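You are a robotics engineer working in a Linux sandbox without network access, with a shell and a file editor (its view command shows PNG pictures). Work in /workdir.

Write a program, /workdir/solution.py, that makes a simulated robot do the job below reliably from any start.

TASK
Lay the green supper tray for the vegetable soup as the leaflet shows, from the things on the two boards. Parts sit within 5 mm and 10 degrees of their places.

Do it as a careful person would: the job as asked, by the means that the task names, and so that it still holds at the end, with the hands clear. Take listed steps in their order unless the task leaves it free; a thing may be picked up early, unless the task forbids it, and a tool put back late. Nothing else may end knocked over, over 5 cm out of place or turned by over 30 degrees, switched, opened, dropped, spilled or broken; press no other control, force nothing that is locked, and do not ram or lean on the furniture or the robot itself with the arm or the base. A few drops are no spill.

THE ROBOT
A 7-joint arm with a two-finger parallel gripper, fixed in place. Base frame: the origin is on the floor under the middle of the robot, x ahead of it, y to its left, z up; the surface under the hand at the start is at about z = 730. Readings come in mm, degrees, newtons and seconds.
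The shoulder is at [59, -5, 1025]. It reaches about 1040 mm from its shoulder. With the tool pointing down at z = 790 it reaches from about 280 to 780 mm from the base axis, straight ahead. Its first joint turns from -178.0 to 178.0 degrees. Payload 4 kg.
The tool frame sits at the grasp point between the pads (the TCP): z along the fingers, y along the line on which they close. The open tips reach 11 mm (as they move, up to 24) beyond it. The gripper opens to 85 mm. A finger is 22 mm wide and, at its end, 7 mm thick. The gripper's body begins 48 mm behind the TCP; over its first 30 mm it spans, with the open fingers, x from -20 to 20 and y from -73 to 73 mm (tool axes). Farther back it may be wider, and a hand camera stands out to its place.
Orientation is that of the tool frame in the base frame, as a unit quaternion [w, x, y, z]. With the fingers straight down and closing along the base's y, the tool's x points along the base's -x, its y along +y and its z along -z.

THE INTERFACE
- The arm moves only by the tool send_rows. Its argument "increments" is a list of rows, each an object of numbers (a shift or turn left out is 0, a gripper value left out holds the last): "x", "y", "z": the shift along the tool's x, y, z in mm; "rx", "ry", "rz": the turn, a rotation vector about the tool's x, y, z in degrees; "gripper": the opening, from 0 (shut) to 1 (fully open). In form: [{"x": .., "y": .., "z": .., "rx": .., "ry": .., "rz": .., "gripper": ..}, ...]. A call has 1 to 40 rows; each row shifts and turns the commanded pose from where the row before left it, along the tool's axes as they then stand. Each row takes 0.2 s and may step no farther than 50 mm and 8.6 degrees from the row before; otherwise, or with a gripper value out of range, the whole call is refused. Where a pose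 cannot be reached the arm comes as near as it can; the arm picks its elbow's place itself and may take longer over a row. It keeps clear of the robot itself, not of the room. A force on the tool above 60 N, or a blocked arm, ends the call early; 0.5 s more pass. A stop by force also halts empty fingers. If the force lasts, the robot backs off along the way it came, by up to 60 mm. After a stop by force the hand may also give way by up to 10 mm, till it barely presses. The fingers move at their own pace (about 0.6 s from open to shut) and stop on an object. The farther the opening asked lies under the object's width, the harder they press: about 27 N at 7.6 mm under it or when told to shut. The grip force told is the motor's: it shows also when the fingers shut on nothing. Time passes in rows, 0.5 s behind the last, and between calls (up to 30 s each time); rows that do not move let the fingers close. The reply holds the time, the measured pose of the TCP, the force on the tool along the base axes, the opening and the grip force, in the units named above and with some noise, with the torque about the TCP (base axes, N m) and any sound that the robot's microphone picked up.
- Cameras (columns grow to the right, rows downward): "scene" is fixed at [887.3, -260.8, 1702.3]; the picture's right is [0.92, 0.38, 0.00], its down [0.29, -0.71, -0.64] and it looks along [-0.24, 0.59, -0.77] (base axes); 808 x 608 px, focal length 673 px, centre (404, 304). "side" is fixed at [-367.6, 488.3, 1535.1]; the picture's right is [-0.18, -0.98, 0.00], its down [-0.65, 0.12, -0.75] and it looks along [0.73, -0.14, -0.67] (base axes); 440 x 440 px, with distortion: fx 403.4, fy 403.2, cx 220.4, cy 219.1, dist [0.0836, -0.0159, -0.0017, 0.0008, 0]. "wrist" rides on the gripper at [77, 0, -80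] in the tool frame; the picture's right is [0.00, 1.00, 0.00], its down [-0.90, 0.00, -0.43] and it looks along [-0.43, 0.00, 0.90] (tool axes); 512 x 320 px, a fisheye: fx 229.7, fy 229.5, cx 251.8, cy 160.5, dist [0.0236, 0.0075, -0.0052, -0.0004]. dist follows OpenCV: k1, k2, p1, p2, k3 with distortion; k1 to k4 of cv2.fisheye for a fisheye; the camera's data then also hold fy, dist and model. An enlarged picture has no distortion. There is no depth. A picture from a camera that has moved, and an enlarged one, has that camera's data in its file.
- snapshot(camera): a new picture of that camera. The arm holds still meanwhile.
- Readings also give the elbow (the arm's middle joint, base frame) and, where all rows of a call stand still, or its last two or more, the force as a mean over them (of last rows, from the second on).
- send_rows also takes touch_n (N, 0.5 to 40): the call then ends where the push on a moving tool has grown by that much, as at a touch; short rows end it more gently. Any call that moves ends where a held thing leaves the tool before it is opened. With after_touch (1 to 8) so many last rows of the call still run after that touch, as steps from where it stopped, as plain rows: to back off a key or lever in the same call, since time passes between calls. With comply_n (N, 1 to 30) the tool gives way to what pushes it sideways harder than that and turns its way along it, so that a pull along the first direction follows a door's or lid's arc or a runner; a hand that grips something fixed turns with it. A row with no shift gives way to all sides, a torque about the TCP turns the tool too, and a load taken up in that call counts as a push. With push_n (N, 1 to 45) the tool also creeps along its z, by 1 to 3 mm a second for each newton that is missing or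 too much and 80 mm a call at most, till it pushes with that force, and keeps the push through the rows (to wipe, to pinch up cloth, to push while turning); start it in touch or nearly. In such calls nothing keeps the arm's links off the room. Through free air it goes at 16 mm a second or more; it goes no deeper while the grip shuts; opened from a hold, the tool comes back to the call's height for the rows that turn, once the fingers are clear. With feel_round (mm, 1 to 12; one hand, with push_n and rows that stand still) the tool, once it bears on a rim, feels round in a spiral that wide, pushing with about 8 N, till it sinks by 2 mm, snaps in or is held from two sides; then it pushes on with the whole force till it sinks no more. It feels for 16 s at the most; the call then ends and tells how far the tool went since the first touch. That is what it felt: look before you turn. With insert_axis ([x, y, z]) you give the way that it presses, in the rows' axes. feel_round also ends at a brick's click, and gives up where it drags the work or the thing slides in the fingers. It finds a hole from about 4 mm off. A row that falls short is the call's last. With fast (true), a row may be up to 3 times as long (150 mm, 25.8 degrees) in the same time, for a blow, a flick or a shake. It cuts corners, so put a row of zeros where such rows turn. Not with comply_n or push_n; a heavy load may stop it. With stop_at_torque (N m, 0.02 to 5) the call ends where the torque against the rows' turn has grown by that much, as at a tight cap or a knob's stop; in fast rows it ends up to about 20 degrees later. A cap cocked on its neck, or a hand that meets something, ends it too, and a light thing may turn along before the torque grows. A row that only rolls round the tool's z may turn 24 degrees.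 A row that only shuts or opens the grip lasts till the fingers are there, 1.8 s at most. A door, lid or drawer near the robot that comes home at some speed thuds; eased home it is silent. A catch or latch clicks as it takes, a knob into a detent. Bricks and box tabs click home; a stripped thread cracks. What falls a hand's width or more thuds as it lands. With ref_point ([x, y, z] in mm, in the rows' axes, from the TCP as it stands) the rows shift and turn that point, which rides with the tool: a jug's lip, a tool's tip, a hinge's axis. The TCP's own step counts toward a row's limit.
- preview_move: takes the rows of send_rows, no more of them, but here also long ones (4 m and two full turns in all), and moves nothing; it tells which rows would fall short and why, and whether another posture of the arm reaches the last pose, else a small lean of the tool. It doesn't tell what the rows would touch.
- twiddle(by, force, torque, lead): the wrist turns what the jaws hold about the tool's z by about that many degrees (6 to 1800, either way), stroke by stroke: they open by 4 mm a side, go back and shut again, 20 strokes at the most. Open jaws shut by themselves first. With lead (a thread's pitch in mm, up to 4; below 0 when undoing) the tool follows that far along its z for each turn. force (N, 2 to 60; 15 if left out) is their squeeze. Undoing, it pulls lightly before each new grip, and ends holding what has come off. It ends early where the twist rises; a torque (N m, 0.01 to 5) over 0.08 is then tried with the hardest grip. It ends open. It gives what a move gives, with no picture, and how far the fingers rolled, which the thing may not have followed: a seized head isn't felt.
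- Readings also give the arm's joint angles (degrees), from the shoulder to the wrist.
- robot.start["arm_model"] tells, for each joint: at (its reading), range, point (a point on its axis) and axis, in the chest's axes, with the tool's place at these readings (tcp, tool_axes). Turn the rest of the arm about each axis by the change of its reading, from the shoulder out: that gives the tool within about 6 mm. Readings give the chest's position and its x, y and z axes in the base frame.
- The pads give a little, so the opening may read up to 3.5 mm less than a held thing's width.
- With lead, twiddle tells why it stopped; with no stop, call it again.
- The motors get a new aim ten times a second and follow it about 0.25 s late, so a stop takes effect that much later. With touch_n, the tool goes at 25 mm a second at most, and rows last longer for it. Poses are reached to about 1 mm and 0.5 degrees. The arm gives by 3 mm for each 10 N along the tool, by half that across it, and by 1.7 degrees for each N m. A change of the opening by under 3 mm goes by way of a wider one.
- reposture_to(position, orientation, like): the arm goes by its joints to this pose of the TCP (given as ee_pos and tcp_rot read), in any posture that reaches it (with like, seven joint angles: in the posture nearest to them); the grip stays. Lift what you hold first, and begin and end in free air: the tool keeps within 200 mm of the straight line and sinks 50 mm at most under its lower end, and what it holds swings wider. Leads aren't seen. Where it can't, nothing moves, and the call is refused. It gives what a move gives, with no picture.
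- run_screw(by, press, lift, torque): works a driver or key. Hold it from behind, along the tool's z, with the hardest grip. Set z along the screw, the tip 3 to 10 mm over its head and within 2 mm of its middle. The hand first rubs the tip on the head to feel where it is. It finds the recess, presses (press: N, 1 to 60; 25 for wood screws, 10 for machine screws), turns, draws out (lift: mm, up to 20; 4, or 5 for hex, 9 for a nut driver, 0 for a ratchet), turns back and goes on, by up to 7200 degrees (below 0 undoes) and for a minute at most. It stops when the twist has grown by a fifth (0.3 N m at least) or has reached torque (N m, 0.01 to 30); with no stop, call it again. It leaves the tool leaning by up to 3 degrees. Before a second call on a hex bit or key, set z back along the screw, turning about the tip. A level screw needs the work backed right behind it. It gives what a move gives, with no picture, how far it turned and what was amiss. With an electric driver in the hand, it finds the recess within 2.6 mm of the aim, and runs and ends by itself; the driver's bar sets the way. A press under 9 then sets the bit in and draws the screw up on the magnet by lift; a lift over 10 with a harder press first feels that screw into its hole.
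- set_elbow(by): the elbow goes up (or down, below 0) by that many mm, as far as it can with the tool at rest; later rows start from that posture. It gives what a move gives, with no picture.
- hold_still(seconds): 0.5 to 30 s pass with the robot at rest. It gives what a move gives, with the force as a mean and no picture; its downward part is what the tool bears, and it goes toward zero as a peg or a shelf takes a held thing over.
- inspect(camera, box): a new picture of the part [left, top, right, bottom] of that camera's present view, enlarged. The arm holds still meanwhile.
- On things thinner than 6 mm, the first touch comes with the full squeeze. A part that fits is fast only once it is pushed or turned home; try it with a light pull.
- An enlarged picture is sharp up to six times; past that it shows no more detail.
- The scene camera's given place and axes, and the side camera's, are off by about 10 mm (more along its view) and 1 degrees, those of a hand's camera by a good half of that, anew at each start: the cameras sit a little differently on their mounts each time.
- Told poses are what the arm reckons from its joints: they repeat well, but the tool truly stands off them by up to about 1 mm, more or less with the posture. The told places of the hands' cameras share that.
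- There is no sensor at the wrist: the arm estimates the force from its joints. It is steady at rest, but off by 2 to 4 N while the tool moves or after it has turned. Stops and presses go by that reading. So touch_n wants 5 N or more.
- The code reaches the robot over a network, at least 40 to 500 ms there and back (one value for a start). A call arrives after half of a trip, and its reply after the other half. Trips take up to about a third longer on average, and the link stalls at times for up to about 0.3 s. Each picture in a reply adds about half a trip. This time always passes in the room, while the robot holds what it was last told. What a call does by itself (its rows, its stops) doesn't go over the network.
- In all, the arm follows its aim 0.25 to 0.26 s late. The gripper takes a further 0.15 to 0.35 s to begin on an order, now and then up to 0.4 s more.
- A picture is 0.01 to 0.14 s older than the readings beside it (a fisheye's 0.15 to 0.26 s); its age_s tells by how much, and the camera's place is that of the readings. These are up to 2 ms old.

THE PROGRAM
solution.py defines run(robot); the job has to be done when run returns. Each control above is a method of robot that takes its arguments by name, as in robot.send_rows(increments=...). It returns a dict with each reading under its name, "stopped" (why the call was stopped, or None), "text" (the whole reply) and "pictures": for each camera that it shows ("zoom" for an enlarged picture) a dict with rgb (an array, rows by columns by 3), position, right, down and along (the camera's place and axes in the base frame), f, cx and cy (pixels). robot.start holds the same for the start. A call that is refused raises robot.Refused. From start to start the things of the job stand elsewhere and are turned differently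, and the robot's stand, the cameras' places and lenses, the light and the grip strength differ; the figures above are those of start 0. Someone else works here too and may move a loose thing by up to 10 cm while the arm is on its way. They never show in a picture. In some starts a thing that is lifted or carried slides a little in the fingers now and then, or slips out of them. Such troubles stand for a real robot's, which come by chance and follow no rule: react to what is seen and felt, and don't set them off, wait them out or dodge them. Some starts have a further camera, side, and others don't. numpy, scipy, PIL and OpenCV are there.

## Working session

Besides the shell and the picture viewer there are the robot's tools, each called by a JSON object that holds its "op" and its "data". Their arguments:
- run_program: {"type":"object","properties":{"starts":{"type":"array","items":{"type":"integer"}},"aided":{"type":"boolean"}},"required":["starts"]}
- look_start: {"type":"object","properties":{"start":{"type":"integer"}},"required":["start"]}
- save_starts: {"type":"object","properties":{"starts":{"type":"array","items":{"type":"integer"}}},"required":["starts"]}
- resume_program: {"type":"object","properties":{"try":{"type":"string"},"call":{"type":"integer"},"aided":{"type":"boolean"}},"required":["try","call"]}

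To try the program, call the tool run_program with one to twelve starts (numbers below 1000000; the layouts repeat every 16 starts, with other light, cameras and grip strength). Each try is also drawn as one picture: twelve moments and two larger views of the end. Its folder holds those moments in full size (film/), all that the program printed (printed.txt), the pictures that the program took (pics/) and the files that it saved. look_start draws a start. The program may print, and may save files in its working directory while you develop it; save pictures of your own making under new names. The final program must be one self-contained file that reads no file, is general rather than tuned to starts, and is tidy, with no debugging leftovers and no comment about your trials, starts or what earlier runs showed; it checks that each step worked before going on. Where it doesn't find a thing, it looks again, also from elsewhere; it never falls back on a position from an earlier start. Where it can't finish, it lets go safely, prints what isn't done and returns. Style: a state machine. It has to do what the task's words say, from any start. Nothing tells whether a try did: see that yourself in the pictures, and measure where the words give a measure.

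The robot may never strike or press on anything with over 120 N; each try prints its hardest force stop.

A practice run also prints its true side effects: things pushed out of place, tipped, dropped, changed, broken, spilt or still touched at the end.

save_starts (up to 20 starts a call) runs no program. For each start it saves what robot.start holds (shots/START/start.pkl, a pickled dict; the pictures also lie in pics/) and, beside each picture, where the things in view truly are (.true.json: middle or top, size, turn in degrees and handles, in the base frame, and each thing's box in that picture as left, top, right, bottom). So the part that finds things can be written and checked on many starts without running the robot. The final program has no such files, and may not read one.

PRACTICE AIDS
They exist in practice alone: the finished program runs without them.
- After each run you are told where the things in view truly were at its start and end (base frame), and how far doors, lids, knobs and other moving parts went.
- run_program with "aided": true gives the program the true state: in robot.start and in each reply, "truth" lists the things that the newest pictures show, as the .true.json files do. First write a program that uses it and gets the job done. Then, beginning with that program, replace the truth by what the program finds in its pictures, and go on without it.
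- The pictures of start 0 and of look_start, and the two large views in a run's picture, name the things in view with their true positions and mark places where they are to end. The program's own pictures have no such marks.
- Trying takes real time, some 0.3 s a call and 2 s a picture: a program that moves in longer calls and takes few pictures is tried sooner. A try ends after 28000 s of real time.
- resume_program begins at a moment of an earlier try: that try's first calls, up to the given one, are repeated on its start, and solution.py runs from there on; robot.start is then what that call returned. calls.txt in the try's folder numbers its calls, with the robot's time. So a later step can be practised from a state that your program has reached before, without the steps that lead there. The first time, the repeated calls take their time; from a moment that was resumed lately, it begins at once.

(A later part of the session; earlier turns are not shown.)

```bash
cd /workdir; cat src/j_job.py
```

```text
# ---------------------------------------------------------------- the job

TABLE_HEIGHT = 730.0
TRIES = 8
GOOD, ALLOWED = (3.0, 6.0), (4.5, 9.0)
SNUG, SLID = (2.5, 1.2, 2.5, 0.8, 3.0, 0.8), (7.0, 1.2, 7.0, 2.0, 12.0, 2.0)

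# Place on the strip, distance, azimuth and slant of the view, and the wrist's roll.
SURVEY_STOPS = [((0, 0), 400, 90, 10, 115), ((360, 40), 400, 0, 25, 70), ((360, 40), 400, 110, 28, 0),
                ((360, 40), 380, 200, 12, -50), ((0, 0), 260, 180, 30, -110), ((-370, 30), 380, 180, 25, -60),
                ((-370, 30), 380, 60, 20, 30)]

State = enum.Enum("State", "SURVEY CHOOSE SEARCH INSPECT APPROACH GRASP CARRY ALIGN LOWER RELEASE VERIFY PUT_BACK "
                           "REVIEW GIVE_UP END")


class Job:
    """The state machine: each state is a method that does one step, checks it and names the next state."""

    def __init__(self, robot):
        self.robot = robot
        self.arm = Arm(robot)
        self.eyes = Eyes(robot, self.arm)
        self.table = Table(TABLE_HEIGHT)
        self.tries = collections.Counter()
        self.failed_grips = collections.defaultdict(list)
        self.part = self.sought = self.plan = self.held = self.origin = None
        self.views, self.trouble = [], ""

    def run(self):
        state = State.SURVEY
        while state is not State.END:
            try:
                state = getattr(self, state.name.lower())()
            except self.robot.Refused as refusal:
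                state = State.END if state is State.GIVE_UP else self.fail(f"a call was refused ({refusal})")
        undone = [part.name for part in self.table.parts if not part.laid]
        print(f"Not done, as {self.trouble}: {', '.join(undone)}." if undone else "The tray is laid.")

    # ---- helpers

    def fail(self, trouble):
        self.trouble = trouble
        return State.GIVE_UP

    def may_try(self, *step, most=TRIES):
        self.tries[step] += 1
        return self.tries[step] <= most

    def travel(self, goal, gap=None):
        """Goes over everything to a pose; returns whether the tool got there with all that it held."""
        for _ in range(2):
            poses = route(self.arm, self.table, goal, self.part if self.held is not None else None)
            if self.arm.follow(poses, gap) or self.lost_hold():
                return False
            self.arm.raise_elbow()
            if self.arm.is_at(poses[-1]):
                return poses[-1][2, 3] - goal[2, 3] < 1 or self.descend(goal)
        return False

    def descend(self, goal):
        return not self.arm.move(goal, step=25) and not self.lost_hold() and self.arm.is_at(goal)

    def lost_hold(self):
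        """Whether the fingers have lost the part; as long as they have not, its pose follows the tool."""
        if self.held is None:
            return False
        width = self.plan.grip.width
        if self.arm.gap < max(width - 6, 1) or "left the tool" in (self.arm.reading["stopped"] or ""):
            return True
        self.table.carry(self.part, self.arm.tool @ self.held)
        return False

    def visit(self, target, distance, direction=-UP, roll=None):
        """Takes the open hand to where its camera sees a target."""
        roll = np.clip(self.arm.reading["joint angles"][6], -100, 100) if roll is None else roll
        return self.travel(self.eyes.vantage(self.table, target, distance, direction, roll), FULL_GAP)

    def sweep(self, stops, radius):
        """Views from the hand at each stop, and from the fixed cameras whenever the arm leaves them a better sight."""
        views, least_blocked = [], collections.defaultdict(lambda: 0.45)
        side = -1 if self.arm.reading["joint angles"][6] * stops[0][-1] < 0 else 1
        targets = {place: apply(self.table.strip, (*place, 0)) for place, *_ in stops}
        for place, distance, azimuth, slant, roll in stops:
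            direction = self.table.strip[:3, :3] @ heading(azimuth) * np.tan(np.radians(slant)) - UP
            self.visit(targets[place], distance, direction, side * roll)
            views += self.eyes.zoom(self.eyes.wrist, targets[place], radius)
            for camera in self.eyes.fixed:
                for spot, target in targets.items():
                    blocked = self.eyes.blocked(camera, target, radius)
                    if blocked < least_blocked[camera, spot] - 0.15:
                        least_blocked[camera, spot] = blocked
                        views += self.eyes.zoom(camera, target, 0.9 * radius)
        return views

    def withdraw(self, gap):
        """Opens the fingers and draws them back the way they came."""
        self.held = None
        self.arm.set_gap(gap)
        self.arm.move(self.arm.aim @ frame((0, 0, -self.plan.grip.run_up)), step=10)

    def seek(self, thing):
        self.sought = thing
        return State.SEARCH

    def after_mishap(self):
        """The state after a move with a part has gone wrong."""
        if not self.lost_hold():
            return State.CARRY if self.may_try("carry", self.part, most=3) else State.PUT_BACK
        self.held = None
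        self.arm.move(raised(self.arm.aim, 30), step=15)
        return self.seek(self.part)

    def goal_tool(self):
        return self.part.goal @ self.plan.turn @ inverse(self.held)

    def measure_hold(self, views):
        """Finds how the part lies in the fingers; returns whether the views show it there."""
        tool, part = self.arm.tool, self.part
        pads = tool @ frame((0, 0, tip_reach(self.plan.grip.width) - 8))
        best = self.table.fit(part, tool @ self.held, views, SNUG, pads)
        for swing in (0, -25, 25) if best.merit < 1.5 * SURE else (0,):
            guess = pads @ frame(turn=(0, swing, 0)) @ inverse(pads) @ tool @ self.held
            other = self.table.fit(part, guess, views, SLID, pads)
            best = other if other.merit > 1.15 * best.merit else best
        if best.merit > FAINT:
            self.held = inverse(tool) @ best.pose
            self.table.carry(part, best.pose)
        return best.merit > FAINT

    def judge(self, part):
        """Notes whether a part sits in its place; one that was set down again may use more of the tolerance."""
        limits = ALLOWED if self.tries["release", part] > 1 else GOOD
        part.laid = bool((np.array(part.offset_between(part.pose, part.goal)) < limits).all())

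    # ---- states

    def survey(self):
        """Finds the tray, corrects the cameras on the cloth, and finds everything on the boards."""
        if not self.may_try("survey", most=4):
            return self.fail("the tray was not found")
        if self.tries["survey", ] > 1:
            outlook = (45, -45, 0)[self.tries["survey", ] - 2]
            self.arm.move(raised(self.arm.aim, max(self.table.z + 300 - self.arm.aim[2, 3], 0)))
            self.arm.move(tool_pose(400 * heading(outlook) + (self.table.z + 300) * UP, outlook))
        if not self.table.spot_tray(self.eyes.glance()):
            return State.SURVEY
        views = self.sweep(SURVEY_STOPS, 270)
        height, scatter = calibrate(views, self.table.strip[:3, 3], TABLE_HEIGHT)
        if scatter > 0.6:
            return State.SURVEY
        self.table.z = height
        return State.CHOOSE if self.table.take_stock(views) else State.SURVEY

    def choose(self):
        """Picks the first part of the leaflet that is not in its place, once all parts have been seen."""
        for part in self.table.parts:
            if part.pose is None:
                return self.seek(part)
        self.part = next((part for part in self.table.parts if not part.laid), None)
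        return State.INSPECT if self.part else State.REVIEW

    def search(self):
        """Looks for a thing from several sides round its last place, and then over the whole strip."""
        thing = self.sought
        if not self.may_try("search", thing, most=5):
            return self.fail(f"the {thing.name} was not found")
        areas = [(SURVEY_STOPS, self.table.strip @ flat(0, 50), (640, 280))]
        if thing.pose is not None:
            place = tuple(apply(inverse(self.table.strip), thing.centre)[:2])
            turn = 50 * self.tries["search", thing]
            stops = [(place, 340, turn + 120 * k, 22, 70 - 70 * k) for k in range(3)]
            areas.insert(0, (stops, flat(*thing.centre[:2], self.table.z), (190, 190)))
        for stops, region, half in areas:
            views = self.sweep(stops, 230)
            sighting = self.table.search(thing, views, region, half, fallen=True)
            if sighting.merit > (SURE if stops is not SURVEY_STOPS else FAINT):
                self.table.put(thing, sighting.pose)
                self.table.watch(views, thing.centre, 250, thing)
                return State.CHOOSE
        return State.SEARCH

    def inspect(self):
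        """Looks at the part and its neighbours from above, and plans the grip."""
        part, table = self.part, self.table
        if not self.may_try("inspect", part):
            return self.fail(f"the {part.name} could not be put in its place")
        before = part.centre
        tool = part.pose @ choose_grip(self.arm, table, part, self.failed_grips[part]).grip.pose
        self.visit(before, 280, tool[:3, :3] @ SIGHT, self.arm.posture(tool)[2])
        self.views = self.eyes.look(before, 170)
        if not table.track(part, self.views):
            return self.seek(part)
        table.watch(self.views, part.centre, 220, part)
        if np.linalg.norm(part.centre - before) > 40:
            return State.INSPECT
        self.plan = choose_grip(self.arm, table, part, self.failed_grips[part])
        return State.APPROACH if self.plan.cost < HOPELESS else self.seek(part)

    def approach(self):
        """Brings the open fingers before the part and makes sure from close by that it is still there."""
        part, grip = self.part, self.plan.grip
        if not self.travel(part.pose @ grip.pose @ frame((0, 0, -grip.run_up)), grip.opening):
            self.failed_grips[part].append(part.pose @ grip.pose)
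            return State.INSPECT
        views = self.eyes.zoom(self.eyes.wrist, part.centre, part.solid.radius + 25)
        glimpse = self.table.fit(part, part.pose, views, LOOSE)
        if glimpse.merit < FAINT or part.offset_between(glimpse.pose, part.pose)[0] > 7:
            return State.INSPECT
        self.table.put(part, self.table.fit_resting(part, part.pose, views + self.views, LOOSE).pose)
        return State.GRASP

    def grasp(self):
        """Goes in gently, shuts the fingers and checks that they hold the part's width."""
        part, grip = self.part, self.plan.grip
        tool = part.pose @ grip.pose
        if not self.arm.settle(tool @ frame((0, 0, -grip.run_up)), within=0.9):
            self.arm.move(tool, step=5, touch_n=8)
        if self.arm.is_at(tool):
            self.arm.set_gap(0)
            if max(grip.width - 5, 1.5) < self.arm.gap < grip.width + 5:
                self.held, self.origin = inverse(grip.pose), self.arm.tool
                return State.CARRY
        self.failed_grips[part].append(tool)
        self.withdraw(grip.opening)
        return State.INSPECT

    def carry(self):
        """Lifts the part and takes it to just above its place."""
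        hover = raised(self.goal_tool(), self.part.sunk + HOVER)
        distance, angle = difference(self.arm.aim, self.goal_tool())
        if self.arm.move(raised(self.arm.aim, self.part.sunk + HOVER), step=8) or self.lost_hold():
            return self.after_mishap()
        arrived = self.descend(hover) if distance < 12 and angle < 15 else self.travel(hover)
        return State.ALIGN if arrived else self.after_mishap()

    def align(self):
        """Measures the held part and what it is to stand on in the same pictures, and lines them up."""
        part = self.part
        if not self.may_try("align", part, most=2 * TRIES):
            return State.PUT_BACK
        views = self.eyes.look(part.centre, 170 if part.support is self.table.tray else 85)
        if not self.measure_hold(views) or not self.table.track(part.support, views):
            return State.PUT_BACK
        hover = raised(self.goal_tool(), part.sunk + HOVER)
        distance, angle = difference(self.arm.tool, hover)
        if distance > 25:
            return State.ALIGN if self.travel(hover) else self.after_mishap()
        if self.arm.settle(hover) or self.lost_hold():
            return self.after_mishap()
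        return State.ALIGN if distance > 7 or angle > 6 else State.LOWER

    def lower(self):
        """Sets the part down by touch, and checks by the height that it has gone in."""
        goal = self.goal_tool()
        self.arm.move(raised(goal, -6), step=3, touch_n=6)
        if self.lost_hold():
            return self.after_mishap()
        if self.arm.tool[2, 3] - goal[2, 3] < 6:
            return State.RELEASE
        self.arm.move(raised(goal, self.part.sunk + HOVER), step=8)
        return self.after_mishap() if self.lost_hold() else State.ALIGN

    def release(self):
        part = self.part
        self.tries["release", part] += 1
        self.withdraw(self.plan.grip.release)
        if not self.table.riders(part):
            part.pose = part.nearest_turn(part.pose, part.goal)
        return State.VERIFY

    def verify(self):
        """Measures the part against what it stands on, and that against the tray."""
        chain = [self.part]
        while chain[0].support:
            chain.insert(0, chain[0].support)
        self.visit(self.table.tray.centre, 320)
        views = self.eyes.look(self.table.tray.centre, 200)
        for thing in chain:
            if not self.table.track(thing, views):
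                return self.seek(thing)
            if thing.support:
                self.judge(thing)
        return State.CHOOSE

    def put_back(self):
        """Sets the part down where it was taken from."""
        if self.travel(raised(self.origin, self.part.sunk + HOVER)):
            self.arm.move(raised(self.origin, -6), step=3, touch_n=6)
        if self.lost_hold():
            return self.after_mishap()
        self.failed_grips[self.part].append(self.origin)
        self.withdraw(self.plan.grip.opening)
        return self.seek(self.part.support)

    def review(self):
        """Looks over the finished tray from two sides, with the hand clear of it."""
        place = tuple(apply(inverse(self.table.strip), self.table.tray.centre)[:2])
        views = self.sweep([(place, 330, 90, 20, 40), (place, 330, 200, 20, -40)], 210)
        for thing in (self.table.tray, *self.table.parts):
            if not self.table.track(thing, views):
                thing.laid = False
                return self.seek(thing)
            if thing.support:
                thing.laid = bool((np.array(thing.offset_between(thing.pose, thing.goal)) < ALLOWED).all())
        return State.END if all(part.laid for part in self.table.parts) else State.CHOOSE

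    def give_up(self):
        """Leaves nothing in the fingers, and lifts the hand clear."""
        if self.held is not None:
            self.put_back()
        self.arm.move(raised(self.arm.aim, max(self.table.z + 250 - self.arm.aim[2, 3], 0)))
        return State.END


def run(robot):
    Job(robot).run()
```

```bash
cd /workdir; cat src/g_arm.py src/h_eyes.py src/i_plan.py
```

```text
# ---------------------------------------------------------------- the arm

UPPER_ARM, FOREARM, WRIST_TO_TCP = 420.8, 314.4, 309.5


class Arm:
    """Moves the tool to absolute poses and keeps the latest readings."""

    def __init__(self, robot):
        self.robot = robot
        self.shoulder = np.add(robot.start["chest position"], robot.start["arm_model"]["point"][1])
        self.note(robot.start)
        self.aim = self.tool.copy()

    def note(self, reading):
        self.reading = reading
        w, x, y, z = reading["tcp_rot"]
        self.tool = frame(reading["ee_pos"], Rotation.from_quat([x, y, z, w]).as_rotvec(degrees=True))
        self.gap = float(np.clip(reading["finger_gap"], 0, FULL_GAP))
        self.elbow = np.array(reading["elbow"], float)
        self.force = np.array(reading.get("mean force", reading["contact_force"]), float)

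    def bodies(self, camera):
        """The parts of the robot that may stand in a camera's way."""
        if camera.on_hand:
            return [(fingers_solid(round(self.gap)), self.tool)]
        wrist = apply(self.tool, (0, 0, -WRIST_TO_TCP))
        links = boxes_solid([bar(self.shoulder, self.elbow, 50, 50), bar(self.elbow, wrist, 50, 50)])
        return [(hand_solid(round(self.gap)), self.tool), (links, np.eye(4))]

    def posture(self, poses):
        """With the elbow at its highest: shoulder-to-wrist distance, wrist bend, wrist roll, elbow."""
        line = poses[..., :3, 3] - WRIST_TO_TCP * poses[..., :3, 2] - self.shoulder
        stretch, way = np.linalg.norm(line, axis=-1, keepdims=True), unit(line)
        along = (UPPER_ARM ** 2 - FOREARM ** 2 + stretch ** 2) / (2 * stretch)
        elbow = along * way + np.sqrt(np.maximum(UPPER_ARM ** 2 - along ** 2, 0)) * unit(UP - way[..., 2:] * way)
        forearm = ((line - elbow)[..., None] * poses[..., :3, :3]).sum(-2)
        return stretch[..., 0], angle_between(forearm, UP), bearing(forearm), self.shoulder + elbow

    def strain(self, poses):
        """Zero for an easy pose, one at the edge of what the arm can do."""
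        stretch, bend, roll, _ = self.posture(poses)
        return np.max([(stretch - 670) / 50, (400 - stretch) / 70, (40 - bend) / 22, (bend - 95) / 15,
                       (abs(roll) - 120) / 35], axis=0).clip(0)

    def path(self, start, goal, step=40.0):
        """Poses along the straight line to a goal, turning the way that the wrist's roll allows."""
        (yaw, lean), (goal_yaw, goal_lean) = yaw_and_lean(start), yaw_and_lean(goal)
        here, there = start[:3, 3], goal[:3, 3]
        roll = self.posture(start)[2]
        if difference(start, self.tool)[1] < 10:
            roll = self.reading["joint angles"][6] + wrap(roll - self.reading["joint angles"][6])
        sweep = wrap(bearing(there - self.shoulder) - bearing(here - self.shoulder))
        turn = self.posture(goal)[2] - roll + sweep
        turn += wrap(goal_yaw - yaw - turn)
        angle = np.hypot(turn, np.linalg.norm(goal_lean - lean))
        count = int(np.ceil(max(np.linalg.norm(there - here) / step, angle / min(7.0, step / 4), 1)))
        return [tool_pose(here + (there - here) * t, yaw + turn * t, lean + (goal_lean - lean) * t)
                for t in np.arange(1, count + 1) / count]

    def follow(self, poses, gap=None, **options):
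        """Sends the tool through poses; returns why it stopped on the way, or None."""
        for first in range(0, len(poses), 40):
            line = [self.aim] + poses[first:first + 40]
            rows = []
            for before, after in zip(line, line[1:]):
                change = inverse(before) @ after
                row = dict(zip(("x", "y", "z", "rx", "ry", "rz"), map(float, [*change[:3, 3], *rotation_of(change)])))
                rows.append(row if gap is None else dict(row, gripper=float(np.clip(gap / FULL_GAP, 0, 1))))
            self.note(self.robot.send_rows(increments=rows, **options))
            if self.reading["stopped"] or "push_n" in options:
                self.aim = self.tool.copy()
                return self.reading["stopped"]
            self.aim = line[-1]
            distance, angle = difference(self.aim, self.tool)
            self.trust_reading(1.0 if distance > 6 or angle > 4 else 0.25)
        return None

    def trust_reading(self, share):
        error = inverse(self.aim) @ self.tool
        self.aim = self.aim @ frame(share * error[:3, 3], share * rotation_of(error))

    def move(self, goal, step=40.0, gap=None, **options):
        return self.follow(self.path(self.aim, goal, step), gap, **options)

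    def settle(self, goal, within=0.6):
        """Moves to a pose and works off what the joints' friction leaves of the way."""
        for attempt in range(4):
            stopped = self.move(goal)
            if stopped or np.linalg.norm((self.tool - goal)[:2, 3]) < within * (1 + attempt / 4):
                return stopped
            self.trust_reading(0.4)
        return None

    def is_at(self, pose):
        distance, angle = difference(self.tool, pose)
        return distance < 4.5 and angle < 4

    def set_gap(self, gap):
        self.follow([self.aim] * 2, gap)

    def raise_elbow(self):
        """Brings the elbow back up where it has drifted to one side."""
        sag = self.posture(self.tool)[3][2] - self.elbow[2]
        if sag > 20:
            self.note(self.robot.set_elbow(by=float(min(sag, 300))))


# ---------------------------------------------------------------- looking

SIGHT = unit([-0.24, 0.0, 0.97])
ATTITUDES = np.array([tool_pose((0, 0, 0), yaw, lean)
                      for yaw, *lean in grid(range(0, 360, 15), range(-30, 31, 10), range(-40, 51, 10))])


class Eyes:
    """Takes enlarged pictures, and finds tool poses from which the hand's camera sees a point well."""

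    def __init__(self, robot, arm):
        self.robot, self.arm = robot, arm
        cameras = [Camera(name, picture, arm.tool) for name, picture in robot.start["pictures"].items()]
        self.wrist = next(camera for camera in cameras if camera.on_hand)
        self.fixed = [camera for camera in cameras if not camera.on_hand]

    def picture(self, camera, box):
        picture = self.robot.inspect(camera=camera.name, box=box)["pictures"]["zoom"]
        return View(picture, camera, self.arm.tool, self.arm.bodies(camera))

    def zoom(self, camera, centre, radius):
        box = camera.box(centre, radius, self.arm.tool)
        return [self.picture(camera, box)] if box else []

    def blocked(self, camera, centre, radius):
        """The share of a level patch that the arm hides from a fixed camera."""
        patch = centre + radius * grid(np.linspace(-0.7, 0.7, 7), np.linspace(-0.7, 0.7, 7), [0])
        return hidden(patch, camera.pose(self.arm.tool), self.arm.bodies(camera)).mean()

    def look(self, centre, radius):
        """Views of a ball from the hand's camera and from each fixed one that the arm leaves a fair sight."""
        clear = [camera for camera in self.fixed if self.blocked(camera, centre, radius) < 0.6]
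        return [view for camera in (self.wrist, *clear) for view in self.zoom(camera, centre, radius)]

    def glance(self):
        """Wide views from all cameras."""
        ahead = apply(self.wrist.pose(self.arm.tool), (0, -60, 300))
        return self.zoom(self.wrist, ahead, 270) + [self.picture(camera, [0, 0, *camera.size.tolist()])
                                                    for camera in self.fixed]

    def vantage(self, table, target, distance, direction, roll):
        """An easy, safe tool pose that looks at a target in about that direction and with about that wrist roll."""
        poses = ATTITUDES.copy()
        sights = poses[:, :3, :3] @ SIGHT
        poses[:, :3, 3] = target - distance * sights - poses[:, :3, :3] @ self.wrist.mount[:3, 3]
        points = apply(poses, hand_points(FULL_GAP)[0][::30]), apply(poses, hand_points(FULL_GAP)[1][::30])
        points = np.concatenate(points, axis=1)
        lack = (np.maximum(table.outskirts(points)[1] + 20, table.z + HEADROOM) - points[..., 2]).max(1).clip(0)
        poses[:, :3, 3] -= (lack / -np.minimum(sights[:, 2], -0.3))[:, None] * sights
        costs = angle_between(sights, direction) / 10 + abs(self.arm.posture(poses)[2] - roll) / 40
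        costs += 4 * self.arm.strain(poses) ** 2 + lack / 30 + (180 - tilt_of(poses)) / 60
        return poses[costs.argmin()]


# ---------------------------------------------------------------- planning

HEADROOM, CLEARANCE, HOVER = 150.0, 16.0, 14.0
HOPELESS = 30.0


class Plan(typing.NamedTuple):
    """How to hold a part, and the turn about its axis with which it goes into its place."""
    grip: Grip
    turn: np.ndarray
    cost: float


def hindrance(arm, table, relief, tools, gap, run_up):
    """How awkward it is for the arm, and how tight for the hand, to come to each of the tool poses."""
    ways = tools[:, None] @ frame(grid([0], [0], np.linspace(-run_up, 0, 4)))
    strain = np.max([arm.strain(tools), arm.strain(raised(tools, 100)), arm.strain(raised(ways[:, 0], 50))], axis=0)
    costs = 4 * strain ** 2 + 20 * (strain - 1).clip(0) + ((180 - tilt_of(tools) - 55).clip(0) / 10) ** 2
    easy = costs < HOPELESS
    fingers, rest = hand_points(round(gap))
    fingers, rest = apply(ways[easy], fingers), apply(ways[easy][:, ::3], rest) - 4 * UP
    costs[easy] += ((5 - relief.room(fingers).min((1, 2))).clip(0) / 2.5) ** 2
    costs[easy] += ((14 - relief.room(rest).min((1, 2))).clip(0) / 6) ** 2
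    costs[easy] += (table.outskirts(rest[:, :, ::5])[1] - rest[:, :, ::5, 2]).max((1, 2)).clip(0) / 15
    return costs


def choose_grip(arm, table, part, failed=()):
    """The grip that suits both where a part stands and its place, avoiding tool poses that have failed."""
    reliefs = [table.relief(pose[:3, 3], 300, 1.5, part) for pose in (part.pose, part.goal)]
    turns, plans = part.turns, []
    for grip in part.grips:
        if plans and grip.cost > min(plan.cost for plan in plans):
            continue
        picks, places = part.pose @ turns @ grip.pose, part.goal @ turns @ grip.pose
        costs = grip.cost + hindrance(arm, table, reliefs[0], picks, grip.opening, grip.run_up)[:, None]
        rolls = arm.posture(picks)[2][:, None]
        costs += abs(rolls - arm.reading["joint angles"][6]) / 400
        for tool in failed:
            costs += 3 * (angle_between(picks[:, :3, :3].swapaxes(1, 2), tool[:3, :3].T).max(1) < 20)[:, None]
        if plans and costs.min() > min(plan.cost for plan in plans):
            continue
        costs = costs + hindrance(arm, table, reliefs[1], places, grip.release, grip.run_up)
        swing = abs(rolls - arm.posture(places)[2]) / 90
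        costs += swing * (0.3 + (180 - tilt_of(places)) / 30)
        if part.period or table.riders(part):
            spin = angle_between((part.pose @ turns)[:, None, :3, 0], (part.goal @ turns)[:, :3, 0])
            costs += (spin - 90).clip(0) / (1 if table.riders(part) else 20)
        i, j = np.unravel_index(costs.argmin(), costs.shape)
        plans.append(Plan(grip._replace(pose=turns[i] @ grip.pose), turns[j] @ inverse(turns[i]), costs[i, j]))
    return min(plans, key=lambda plan: plan.cost)


def route(arm, table, goal, load=None):
    """Poses that rise and pass over everything on the way, ending above a goal; load is the part in the hand."""
    step = 25.0 if load else 40.0
    line = np.array([arm.aim] + arm.path(arm.aim, goal, step))
    body = np.concatenate(hand_points(round(arm.gap)))[::2]
    if load:
        body = np.r_[body, apply(inverse(arm.tool) @ load.pose, load.solid.cloud[::15])]
    points = apply(line, body)
    lack = table.outskirts(points)[1] - points[..., 2] + CLEARANCE
    if load:
        half = abs(line[-1] - line[0])[:2, 3].max() / 2 + 300
        relief = table.relief(line[:, :3, 3].mean(0), half, 4, load, *table.riders(load))
        relief.widen(16)
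        lack = np.maximum(lack, relief.depth(points) + CLEARANCE)
    else:
        lack = np.maximum(lack, table.z + HEADROOM - points[..., 2])
    heights = line[:, 2, 3] + lack.max(1).clip(0)
    if load:
        heights = ndimage.maximum_filter1d(heights, 3)
    line[:, 2, 3] = np.minimum(np.maximum.accumulate(heights), np.maximum.accumulate(heights[::-1])[::-1])
    poses, here = [], arm.aim[:3, 3]
    for pose in line:
        way = here - pose[:3, 3]
        count = int(np.ceil(np.linalg.norm(way) / (step + 8)))
        poses += [frame(way * left / count) @ pose for left in reversed(range(count))] or [pose]
        here = pose[:3, 3]
    return poses
```

```bash
cd /workdir; cat src/a_base.py src/b_shape.py src/c_view.py
```

```text
import collections
import enum
import functools
import typing

import cv2
import numpy as np
from scipy import ndimage
from scipy.spatial import ConvexHull
from scipy.spatial.transform import Rotation

# ---------------------------------------------------------------- geometry

UP = np.array([0.0, 0.0, 1.0])
FINGERS_DOWN = np.diag([1.0, -1.0, -1.0, 1.0])


def frame(shift=(0, 0, 0), turn=(0, 0, 0)):
    """A rigid transform from a shift (mm) and a rotation vector (degrees), or a stack of them."""
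    shift, turn = np.broadcast_arrays(np.array(shift, float), np.array(turn, float))
    pose = np.zeros(shift.shape[:-1] + (4, 4))
    pose[..., :3, :3] = Rotation.from_rotvec(turn.copy(), degrees=True).as_matrix()
    pose[..., :3, 3], pose[..., 3, 3] = shift, 1
    return pose


def flat(x, y, z=0.0, yaw=0.0):
    return frame((x, y, z), (0, 0, yaw))


def inverse(pose):
    return np.linalg.inv(pose)


def apply(pose, points):
    """Transforms points by one pose, or a list of points by each of a stack of poses."""
    shift = pose[:3, 3] if pose.ndim == 2 else pose[..., None, :3, 3]
    return np.asarray(points, float) @ pose[..., :3, :3].swapaxes(-1, -2) + shift


def raised(pose, height):
    return frame((0, 0, height)) @ pose


def unit(vectors):
    vectors = np.asarray(vectors, float)
    return vectors / np.maximum(np.linalg.norm(vectors, axis=-1, keepdims=True), 1e-9)


def wrap(angle, period=360.0):
    return (angle + period / 2) % period - period / 2


def bearing(vectors):
    return np.degrees(np.arctan2(vectors[..., 1], vectors[..., 0]))


def angle_between(a, b):
    return np.degrees(np.arccos(np.clip((unit(a) * unit(b)).sum(-1), -1, 1)))


def heading(angle):
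    angle = np.radians(angle)
    return np.stack([np.cos(angle), np.sin(angle), np.zeros_like(angle)], -1)


def rotation_of(pose):
    return Rotation.from_matrix(pose[:3, :3]).as_rotvec(degrees=True)


def tilt_of(pose):
    return angle_between(pose[..., :3, 2], UP)


def difference(a, b):
    """Distance (mm) and angle (degrees) between two poses."""
    return np.linalg.norm(a[:3, 3] - b[:3, 3]), np.linalg.norm(rotation_of(inverse(a) @ b))


def tool_pose(point, yaw, lean=(0, 0)):
    """The tool pointing down with its camera side towards yaw, then leant about its own x and y."""
    return flat(*point, yaw) @ FINGERS_DOWN @ frame(turn=(*lean, 0))


def yaw_and_lean(pose):
    """The inverse of tool_pose."""
    x, y, z, w = Rotation.from_matrix((pose @ FINGERS_DOWN)[:3, :3]).as_quat()
    yaw = wrap(2 * np.degrees(np.arctan2(z, w)))
    return yaw, rotation_of(inverse(tool_pose((0, 0, 0), yaw)) @ pose)[:2]


def grid(*axes):
    return np.stack(np.meshgrid(*axes, indexing="ij"), -1).reshape(-1, len(axes)).astype(float)


# ---------------------------------------------------------------- solids


class Solid:
    """A triangle mesh whose faces carry colour names, with any further visible lines (marks) on it."""

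    def __init__(self, *pieces, marks=()):
        offsets = np.cumsum([0] + [len(piece[0]) for piece in pieces])
        self.vertices = np.concatenate([piece[0] for piece in pieces] + list(marks))
        self.faces = np.concatenate([piece[1] + offset for piece, offset in zip(pieces, offsets)])
        self.paint = np.concatenate([piece[2] for piece in pieces])
        corners = self.vertices[self.faces]
        spans = np.cross(corners[:, 1] - corners[:, 0], corners[:, 2] - corners[:, 0])
        self.normals, self.areas, self.middles = unit(spans), np.linalg.norm(spans, axis=1) / 2, corners.mean(1)
        halves = self.faces[:, [0, 1, 1, 2, 2, 0]].reshape(-1, 2)
        order = np.lexsort(np.sort(halves, axis=1).T)
        self.edges, self.sides = halves[order[::2]], (order // 3).reshape(-1, 2)
        left, right = self.sides.T
        self.border = self.paint[left] != self.paint[right]
        self.crease = (self.normals[left] * self.normals[right]).sum(1) < 0.75
        starts = offsets[-1] + np.cumsum([0] + [len(mark) for mark in marks])
        self.marks = np.array([(start + i, start + (i + 1) % len(mark)) for start, mark in zip(starts, marks)
                               for i in range(len(mark))], int).reshape(-1, 2)
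        self.low, self.high = self.vertices.min(0), self.vertices.max(0)
        self.centre = (self.low + self.high) / 2
        self.radius = np.linalg.norm(self.vertices - self.centre, axis=1).max()

    def cloud(self):
        """Points about a millimetre and a half apart all over the surface."""
        return self.surface(int(self.areas.sum() / 2))[0]

    def surface(self, count):
        """Evenly spread points on the surface, and the face that each lies on."""
        steps = np.arange(count) + 0.5
        faces = np.searchsorted(np.cumsum(self.areas), steps / count * self.areas.sum())
        across, along = np.sqrt(steps * 0.7549 % 1)[:, None], (steps * 0.5698 % 1)[:, None]
        a, b, c = self.vertices[self.faces[faces]].transpose(1, 0, 2)
        return a + across * (b - a + along * (c - b)), faces


def loft(loops, paint, pose=np.eye(4)):
    """A closed skin over loops of equal length; paint names one colour, or one for each cap and band."""
    loops = np.array(loops, float)
    count, length = loops.shape[:2]
    paint = [paint] * (count + 1) if isinstance(paint, str) else paint
    vertices = np.concatenate([loops.reshape(-1, 3), loops[[0, -1]].mean(1)])
    here = np.arange(length)
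    there, last = (here + 1) % length, (count - 1) * length
    bands = [np.c_[there, here, np.full(length, count * length)]]
    for start in range(0, last, length):
        bands.append(start + np.r_[np.c_[here, there, there + length], np.c_[here, there + length, here + length]])
    bands.append(np.c_[last + here, last + there, np.full(length, count * length + 1)])
    faces = np.concatenate(bands)
    if np.linalg.det(vertices[faces]).sum() < 0:
        faces = faces[:, ::-1]
    return apply(pose, vertices), faces, np.repeat(paint, [len(band) for band in bands])


def circle(radius, z=0.0, count=36):
    angles = np.linspace(0, 2 * np.pi, count, endpoint=False)
    return np.c_[radius * np.cos(angles), radius * np.sin(angles), np.full(count, z)]


def lathe(profile, paint, count=36):
    return loft([circle(radius, z, count) for radius, z in profile], paint)


def rounded(length, width, corner, z):
    return [(x * (length / 2 - corner), y * (width / 2 - corner), z) + corner * heading(90 * quarter + angle)
            for quarter, (x, y) in enumerate([(1, 1), (-1, 1), (-1, -1), (1, -1)]) for angle in range(0, 91, 18)]


def box(low, high, paint, pose=np.eye(4)):
    (x0, y0, z0), (x1, y1, z1) = low, high
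    return loft([[(x0, y0, z), (x1, y0, z), (x1, y1, z), (x0, y1, z)] for z in (z0, z1)], paint, pose)


def bar(start, end, half_x, half_y):
    """A box round a line: its frame and its half sizes."""
    start, end = np.array(start, float), np.array(end, float)
    along = unit(end - start)
    side = unit(np.cross(along, [1.0, 1e-3, 0.0]))
    pose = np.eye(4)
    pose[:3] = np.array([np.cross(side, along), side, along, (start + end) / 2]).T
    return pose, np.array([half_x, half_y, np.linalg.norm(end - start) / 2])


def boxes_solid(boxes):
    return Solid(*[box(-half, half, "black", pose) for pose, half in boxes])


# ---------------------------------------------------------------- the hand

FULL_GAP = 85.0


def tip_reach(gap):
    """How far the finger tips stand beyond the TCP."""
    return np.sqrt(57.5 ** 2 - (gap / 2 - 5.7) ** 2) - 33.0


def hand_boxes(gap):
    """The hand as boxes in the tool frame; the two pads come first."""
    tip, face = tip_reach(gap), gap / 2
    swing = np.radians(46.0 * (1 - gap / FULL_GAP))
    knuckle_y, knuckle_z = 30.6 + 31.8 * np.cos(swing - 0.13), -83.5 + 31.8 * np.sin(swing - 0.13)
    finger = [((face + 3.3, tip - 37.5), (face + 3.3, tip), 11.0, 3.3),
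              ((face + 10.0, tip - 45.0), (face + 10.0, tip - 6.3), 7.5, 3.5),
              ((13.0, -78.0), (face + 7.6, tip - 39.0), 19.5, 6.0),
              ((face + 8.0, tip - 43.0), (face + 30.0, tip - 50.0), 13.5, 5.5),
              ((knuckle_y, knuckle_z - 5.0), (face + 25.0, tip - 47.0), 13.5, 6.0),
              ((30.0, -84.0), (knuckle_y, knuckle_z), 6.0, 9.0)]
    boxes = [bar((0, side * a[0], a[1]), (0, side * b[0], b[1]), half_x, half_y)
             for a, b, half_x, half_y in finger for side in (1, -1)]
    return boxes + [bar((0, 0, -68), (0, 0, -48), 15, 27), bar((0, 0, -100), (0, 0, -68), 15, 41),
                    bar((0, 0, -200), (0, 0, -98), 37, 37), bar((0, 0, -350), (0, 0, -200), 46, 46),
                    bar((-43, 0, -121), (-43, 0, -82), 12, 13), bar((86, 0, -110.5), (74.5, 0, -87), 12, 13),
                    bar((53, 0, -124), (53, 0, -104), 18, 5), bar((56, 0, -168), (56, 0, -135), 21, 46)]


@functools.cache
def hand_solid(gap):
    return boxes_solid(hand_boxes(gap))


@functools.cache
def fingers_solid(gap):
    """What the hand's own camera can see of the hand."""
    return boxes_solid(hand_boxes(gap)[:14])


@functools.cache
def hand_points(gap):
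    """Points on the hand: a close-set group on the fingers, and one on all the rest."""
    boxes = hand_boxes(gap)
    groups = []
    for group, spacing in ((boxes[:4], 4.0), (boxes[4:], 14.0)):
        points = []
        for pose, half in group:
            spots = grid(*(np.linspace(-1, 1, int(2 * side / spacing) + 2) for side in half))
            points.append(apply(pose, half * spots[(abs(spots) == 1).sum(1) > (spacing < 10)]))
        groups.append(np.concatenate(points))
    return groups

# ---------------------------------------------------------------- pictures and cameras

# Against the cloth's white: log brightness, red over green, green over blue; then their spreads.
COLOURS = {"cloth": (-0.10, 0.02, 0.00, 0.35, 0.040, 0.035), "pink": (-0.45, 0.30, -0.14, 0.35, 0.200, 0.090),
           "white": (-0.15, -0.02, 0.11, 0.32, 0.045, 0.050), "black": (-1.35, 0.03, 0.05, 0.40, 0.080, 0.080),
           "wood": (-0.42, 0.18, 0.40, 0.30, 0.040, 0.065), "walnut": (-1.25, 0.27, 0.30, 0.45, 0.080, 0.110),
           "toast": (-0.45, 0.22, 0.62, 0.32, 0.045, 0.100), "yellow": (-0.22, 0.145, 1.00, 0.30, 0.045, 0.220),
           "oil": (-0.20, 0.035, 0.66, 0.28, 0.035, 0.120), "green": (-0.90, -0.22, 0.58, 0.30, 0.100, 0.200),
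           "tray": (-0.50, -0.54, 0.19, 0.35, 0.110, 0.060), "blue": (-1.30, -0.15, -0.27, 0.35, 0.080, 0.150),
           "red": (-0.92, 0.49, 0.40, 0.28, 0.080, 0.090), "purple": (-1.40, 0.46, -0.45, 0.35, 0.140, 0.180)}


class Camera:
    """A camera whose true place differs from the told one by a small correction."""

    def __init__(self, name, picture, tool):
        self.name, self.on_hand = name, name == "wrist"
        self.mount = (inverse(tool) if self.on_hand else np.eye(4)) @ told_pose(picture)
        self.f, self.centre = picture["f"], np.array([picture["cx"], picture["cy"]])
        self.size = np.array(picture["rgb"].shape[1::-1])
        self.correction = np.eye(4)
        self.white = cloth_white([picture["rgb"]])

    def pose(self, tool):
        return (tool if self.on_hand else np.eye(4)) @ self.mount @ self.correction

    def box(self, centre, radius, tool):
        """The part of the whole picture that shows a ball; None where its middle lies outside."""
        local = apply(inverse(self.pose(tool)), centre)
        local = local + min(radius, 0.9 * local[2]) * np.r_[[(0, 0, 0)], heading(np.arange(0, 360, 90))]
        off_axis = np.radians(angle_between(local, UP))[:, None]
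        pixels = self.centre + self.f * unit(local[:, :2]) * (off_axis if self.on_hand else np.tan(off_axis))
        if local[0, 2] < 0 or (pixels[0] < 0).any() or (pixels[0] > self.size).any():
            return None
        least = self.size.max() / 12
        low, high = np.minimum(pixels.min(0), pixels[0] - least), np.maximum(pixels.max(0), pixels[0] + least)
        return [int(edge) for edge in (*np.maximum(low, 0), *np.minimum(high, self.size))]


class View:
    """One pinhole picture with its camera's data, and the tool's pose and the robot's bodies when it was taken."""

    def __init__(self, picture, camera, tool, bodies):
        self.rgb = np.ascontiguousarray(picture["rgb"], dtype=np.uint8)
        self.camera, self.tool, self.bodies = camera, tool, bodies
        self.told = told_pose(picture)
        self.f = picture["f"]
        self.centre = np.array([picture["cx"], picture["cy"]]) - 0.5
        self.size = np.array(self.rgb.shape[1::-1])
        self.own = np.eye(4)

    @property
    def pose(self):
        return self.told @ self.camera.correction @ self.own

    @property
    def eye(self):
        return self.pose[:3, 3]

    def colours(self):
        """For each named colour, how surely each pixel has it (0 to 255)."""
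        smooth = cv2.GaussianBlur(self.rgb.astype(np.float32), (0, 0), 1.1)
        red, green, blue = cv2.split(np.log((smooth + 6) / (self.camera.white + 6)))
        features = (green, red - green, green - blue)
        odds = np.array([np.exp(-0.5 * sum(((feature - mean) / spread) ** 2
                                           for feature, mean, spread in zip(features, model[:3], model[3:])))
                         for model in COLOURS.values()])
        return dict(zip(COLOURS, (255 * odds / (odds.sum(0) + 0.01)).astype(np.uint8)))

    def colour_at(self, paints, pixels):
        """How surely the pixels have the colours named for their first axis; unknown colours count half."""
        found = np.full(pixels.shape[:-1], 0.5)
        for paint in COLOURS.keys() & set(paints):
            found[paints == paint] = sample(self.colours[paint], pixels[paints == paint]) / 255
        return found

    def project(self, points):
        local = apply(inverse(self.pose), points)
        return local[..., :2] / np.maximum(local[..., 2:], 1.0) * self.f + self.centre

    def rays(self, pixels):
        local = np.concatenate([(pixels - self.centre) / self.f, np.ones_like(pixels[..., :1])], -1)
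        return local @ self.pose[:3, :3].T

    def on_level(self, pixels, z):
        rays = self.rays(pixels)
        return self.eye + rays * ((z - self.eye[2]) / np.minimum(rays[..., 2:], -1e-3))

    def shows(self, pixels, margin=2):
        return ((pixels > margin) & (pixels < self.size - 1 - margin)).all(-1)

    def scale_at(self, point):
        """Pixels per mm at a point."""
        return self.f / max(apply(inverse(self.pose), point)[2], 1.0)


def told_pose(picture):
    pose = np.eye(4)
    axes = np.array([picture["right"], picture["down"], picture["along"]], float).T
    pose[:3, :3] = Rotation.from_matrix(axes).as_matrix()
    pose[:3, 3] = picture["position"]
    return pose


def sample(image, pixels):
    """Bilinear look-up of an image at an array of pixel positions; zero outside."""
    shape = pixels.shape[:-1]
    count = int(np.prod(shape))
    if count == 0:
        return np.zeros(shape + image.shape[2:], image.dtype)
    padded = np.zeros((-(-count // 1024) * 1024, 2), np.float32)
    padded[:count] = np.clip(pixels.reshape(-1, 2), -1e4, 1e4)
    found = cv2.remap(image, padded.reshape(-1, 1024, 2), None, cv2.INTER_LINEAR)
    return found.reshape((-1,) + image.shape[2:])[:count].reshape(shape + image.shape[2:])


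def pinkness(rgb):
    red, green, blue = cv2.split(cv2.GaussianBlur(rgb.astype(np.float32), (0, 0), 1.0))
    return np.clip((red + blue - 2 * green) / (red + green + blue + 30), 0, 1)


def cloth_white(pictures):
    """The colour of the bright ground between the cloth's pink flowers."""
    grounds = []
    for rgb in pictures:
        smooth = cv2.GaussianBlur(rgb.astype(np.float32), (0, 0), 0.8)
        red, green, blue = cv2.split(smooth)
        flowers = (pinkness(rgb) > 0.1) & (blue > 1.06 * green) & (red > 1.25 * green) & (red > 80)
        grounds.append(smooth[cv2.blur(flowers.astype(np.float32), (25, 25)) > 0.08])
    ground = np.concatenate(grounds)
    if len(ground) < 500:
        return np.full(3, 180, np.float32)
    low, high = np.percentile(ground[:, 1], (60, 90))
    return np.median(ground[(ground[:, 1] >= low) & (ground[:, 1] <= high)], axis=0)


def coarse_shift(views, reference, middle):
    """The level shift that lays the tray and the boards of some views onto those of the reference views."""
    step, reach = 5.0, 26
    plane = middle + grid(*[np.arange(-750, 750, step)] * 2, [0]).reshape(300, 300, 3)
    plans = [sum(sample(np.dstack([view.colours["tray"], view.colours["wood"]]) / np.float32(255) - np.float32(0.3),
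                        view.project(plane)) for view in group).clip(-0.3, 0.5) for group in (reference, views)]
    score = cv2.matchTemplate(plans[0], plans[1][reach:-reach, reach:-reach], cv2.TM_CCORR)
    return np.r_[np.subtract(np.unravel_index(score.argmax(), score.shape), reach) * step, 0]


def cloth_matches(views, middle, table_z, search):
    """Tracks of tablecloth patches over the views: (patch, view, column, row) in each line."""
    step, half = 1.5, 14
    xs, ys = (np.arange(c - 750, c + 750, step) for c in middle[:2])
    plane = grid(xs, ys, [table_z]).reshape(len(xs), len(ys), 3)
    maps, covers = [], []
    for view in views:
        pixels = view.project(plane)
        sharp = (view.f * (view.eye[2] - table_z) / ((plane - view.eye) ** 2).sum(-1)) > 0.35
        cover = view.shows(pixels) & sharp
        maps.append(sample(pinkness(view.rgb), pixels) * cover)
        covers.append(cv2.erode(cover.astype(np.uint8), np.ones((2 * half + 5,) * 2)))
    reach = half + int(search / step)
    tracks = []
    corners = grid(np.arange(reach, len(xs) - reach, 20), np.arange(reach, len(ys) - reach, 20)).astype(int)
    for patch, (i, j) in enumerate(corners):
        cuts = {k: maps[k][i - half:i + half + 1, j - half:j + half + 1]
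                for k in range(len(views)) if covers[k][i, j]}
        cuts = {k: cut for k, cut in cuts.items() if cut.std() > 0.03}
        if len(cuts) < 2:
            continue
        first = max(cuts, key=lambda k: np.percentile(cuts[k], 70))
        found = {first: np.zeros(2)}
        for k in set(cuts) - {first}:
            score = cv2.matchTemplate(maps[k][i - reach:i + reach + 1, j - reach:j + reach + 1], cuts[first],
                                      cv2.TM_CCOEFF_NORMED)
            a, b = np.unravel_index(score.argmax(), score.shape)
            if score[a, b] > 0.88 and 0 < min(a, b) and max(a, b) < len(score) - 1:
                found[k] = np.array([a + peak_shift(*score[a - 1:a + 2, b]),
                                     b + peak_shift(*score[a, b - 1:b + 2])]) - (reach - half)
        if len(found) > 1:
            tracks += [(patch, k, *views[k].project(plane[i, j] + [*(shift * step), 0])) for k, shift in found.items()]
    return np.array(tracks).reshape(-1, 4)


def peak_shift(before, at, after):
    """Where the top of a parabola through three neighbouring values lies."""
    return 0.5 * (before - after) / np.minimum(before - 2 * at + after, -1e-9)


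def calibrate(views, middle, table_z):
    """Corrects the cameras until all views agree on the cloth's pattern; returns the table's height and the misfit."""
    cameras = list(dict.fromkeys(view.camera for view in views))
    for camera in cameras:
        camera.white = cloth_white([view.rgb for view in views if view.camera is camera])
    hand_views = [view for view in views if view.camera.on_hand]
    spread = np.r_[np.tile([10, 10, 10, 1, 1, 1], len(cameras)),
                   np.tile([0.4, 0.4, 0.4, 0.05, 0.05, 0.05], len(hand_views)), 1.5]

    def misfits(values, tracks):
        changes = frame(*values[:-1].reshape(-1, 2, 3).swapaxes(0, 1))
        for camera, change in zip(cameras, changes):
            camera.correction = change
        for view, change in zip(hand_views, changes[len(cameras):]):
            view.own = change
        spots = np.zeros((len(tracks), 2))
        for k, view in enumerate(views):
            spots[tracks[:, 1] == k] = view.on_level(tracks[tracks[:, 1] == k, 2:], table_z + values[-1])[:, :2]
        _, patch, counts = np.unique(tracks[:, 0], return_inverse=True, return_counts=True)
        means = np.transpose([np.bincount(patch, axis) / counts for axis in spots.T])
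        return (spots - means[patch]).ravel()

    values, scatter = np.zeros(len(spread)), np.inf
    misfits(values, np.zeros((0, 4)))
    for k, camera in enumerate(cameras):
        if not camera.on_hand:
            shift = coarse_shift([view for view in views if view.camera is camera], hand_views, middle)
            values[6 * k:6 * k + 3] = shift @ camera.mount[:3, :3]
    misfits(values, np.zeros((0, 4)))
    for search in (38, 6, 4):
        tracks = cloth_matches(views, middle, table_z + values[-1], search)
        if len(tracks) < 100:
            return table_z, np.inf
        errors = misfits(values, tracks)
        for _ in range(6):
            slopes = np.transpose([misfits(values + 1e-3 * way, tracks) - errors for way in np.eye(len(values))]) * 1e3
            scatter = max(1.5 * np.median(abs(errors)), 0.1)
            weights = 1 / (1 + (errors / (2 * scatter)) ** 2) / max(scatter, 0.3) ** 2
            normal = slopes.T @ (slopes * weights[:, None]) + np.diag(spread ** -2)
            values = values - np.linalg.solve(normal, slopes.T @ (weights * errors) + values / spread ** 2)
            errors = misfits(values, tracks)
    return table_z + values[-1], scatter
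```

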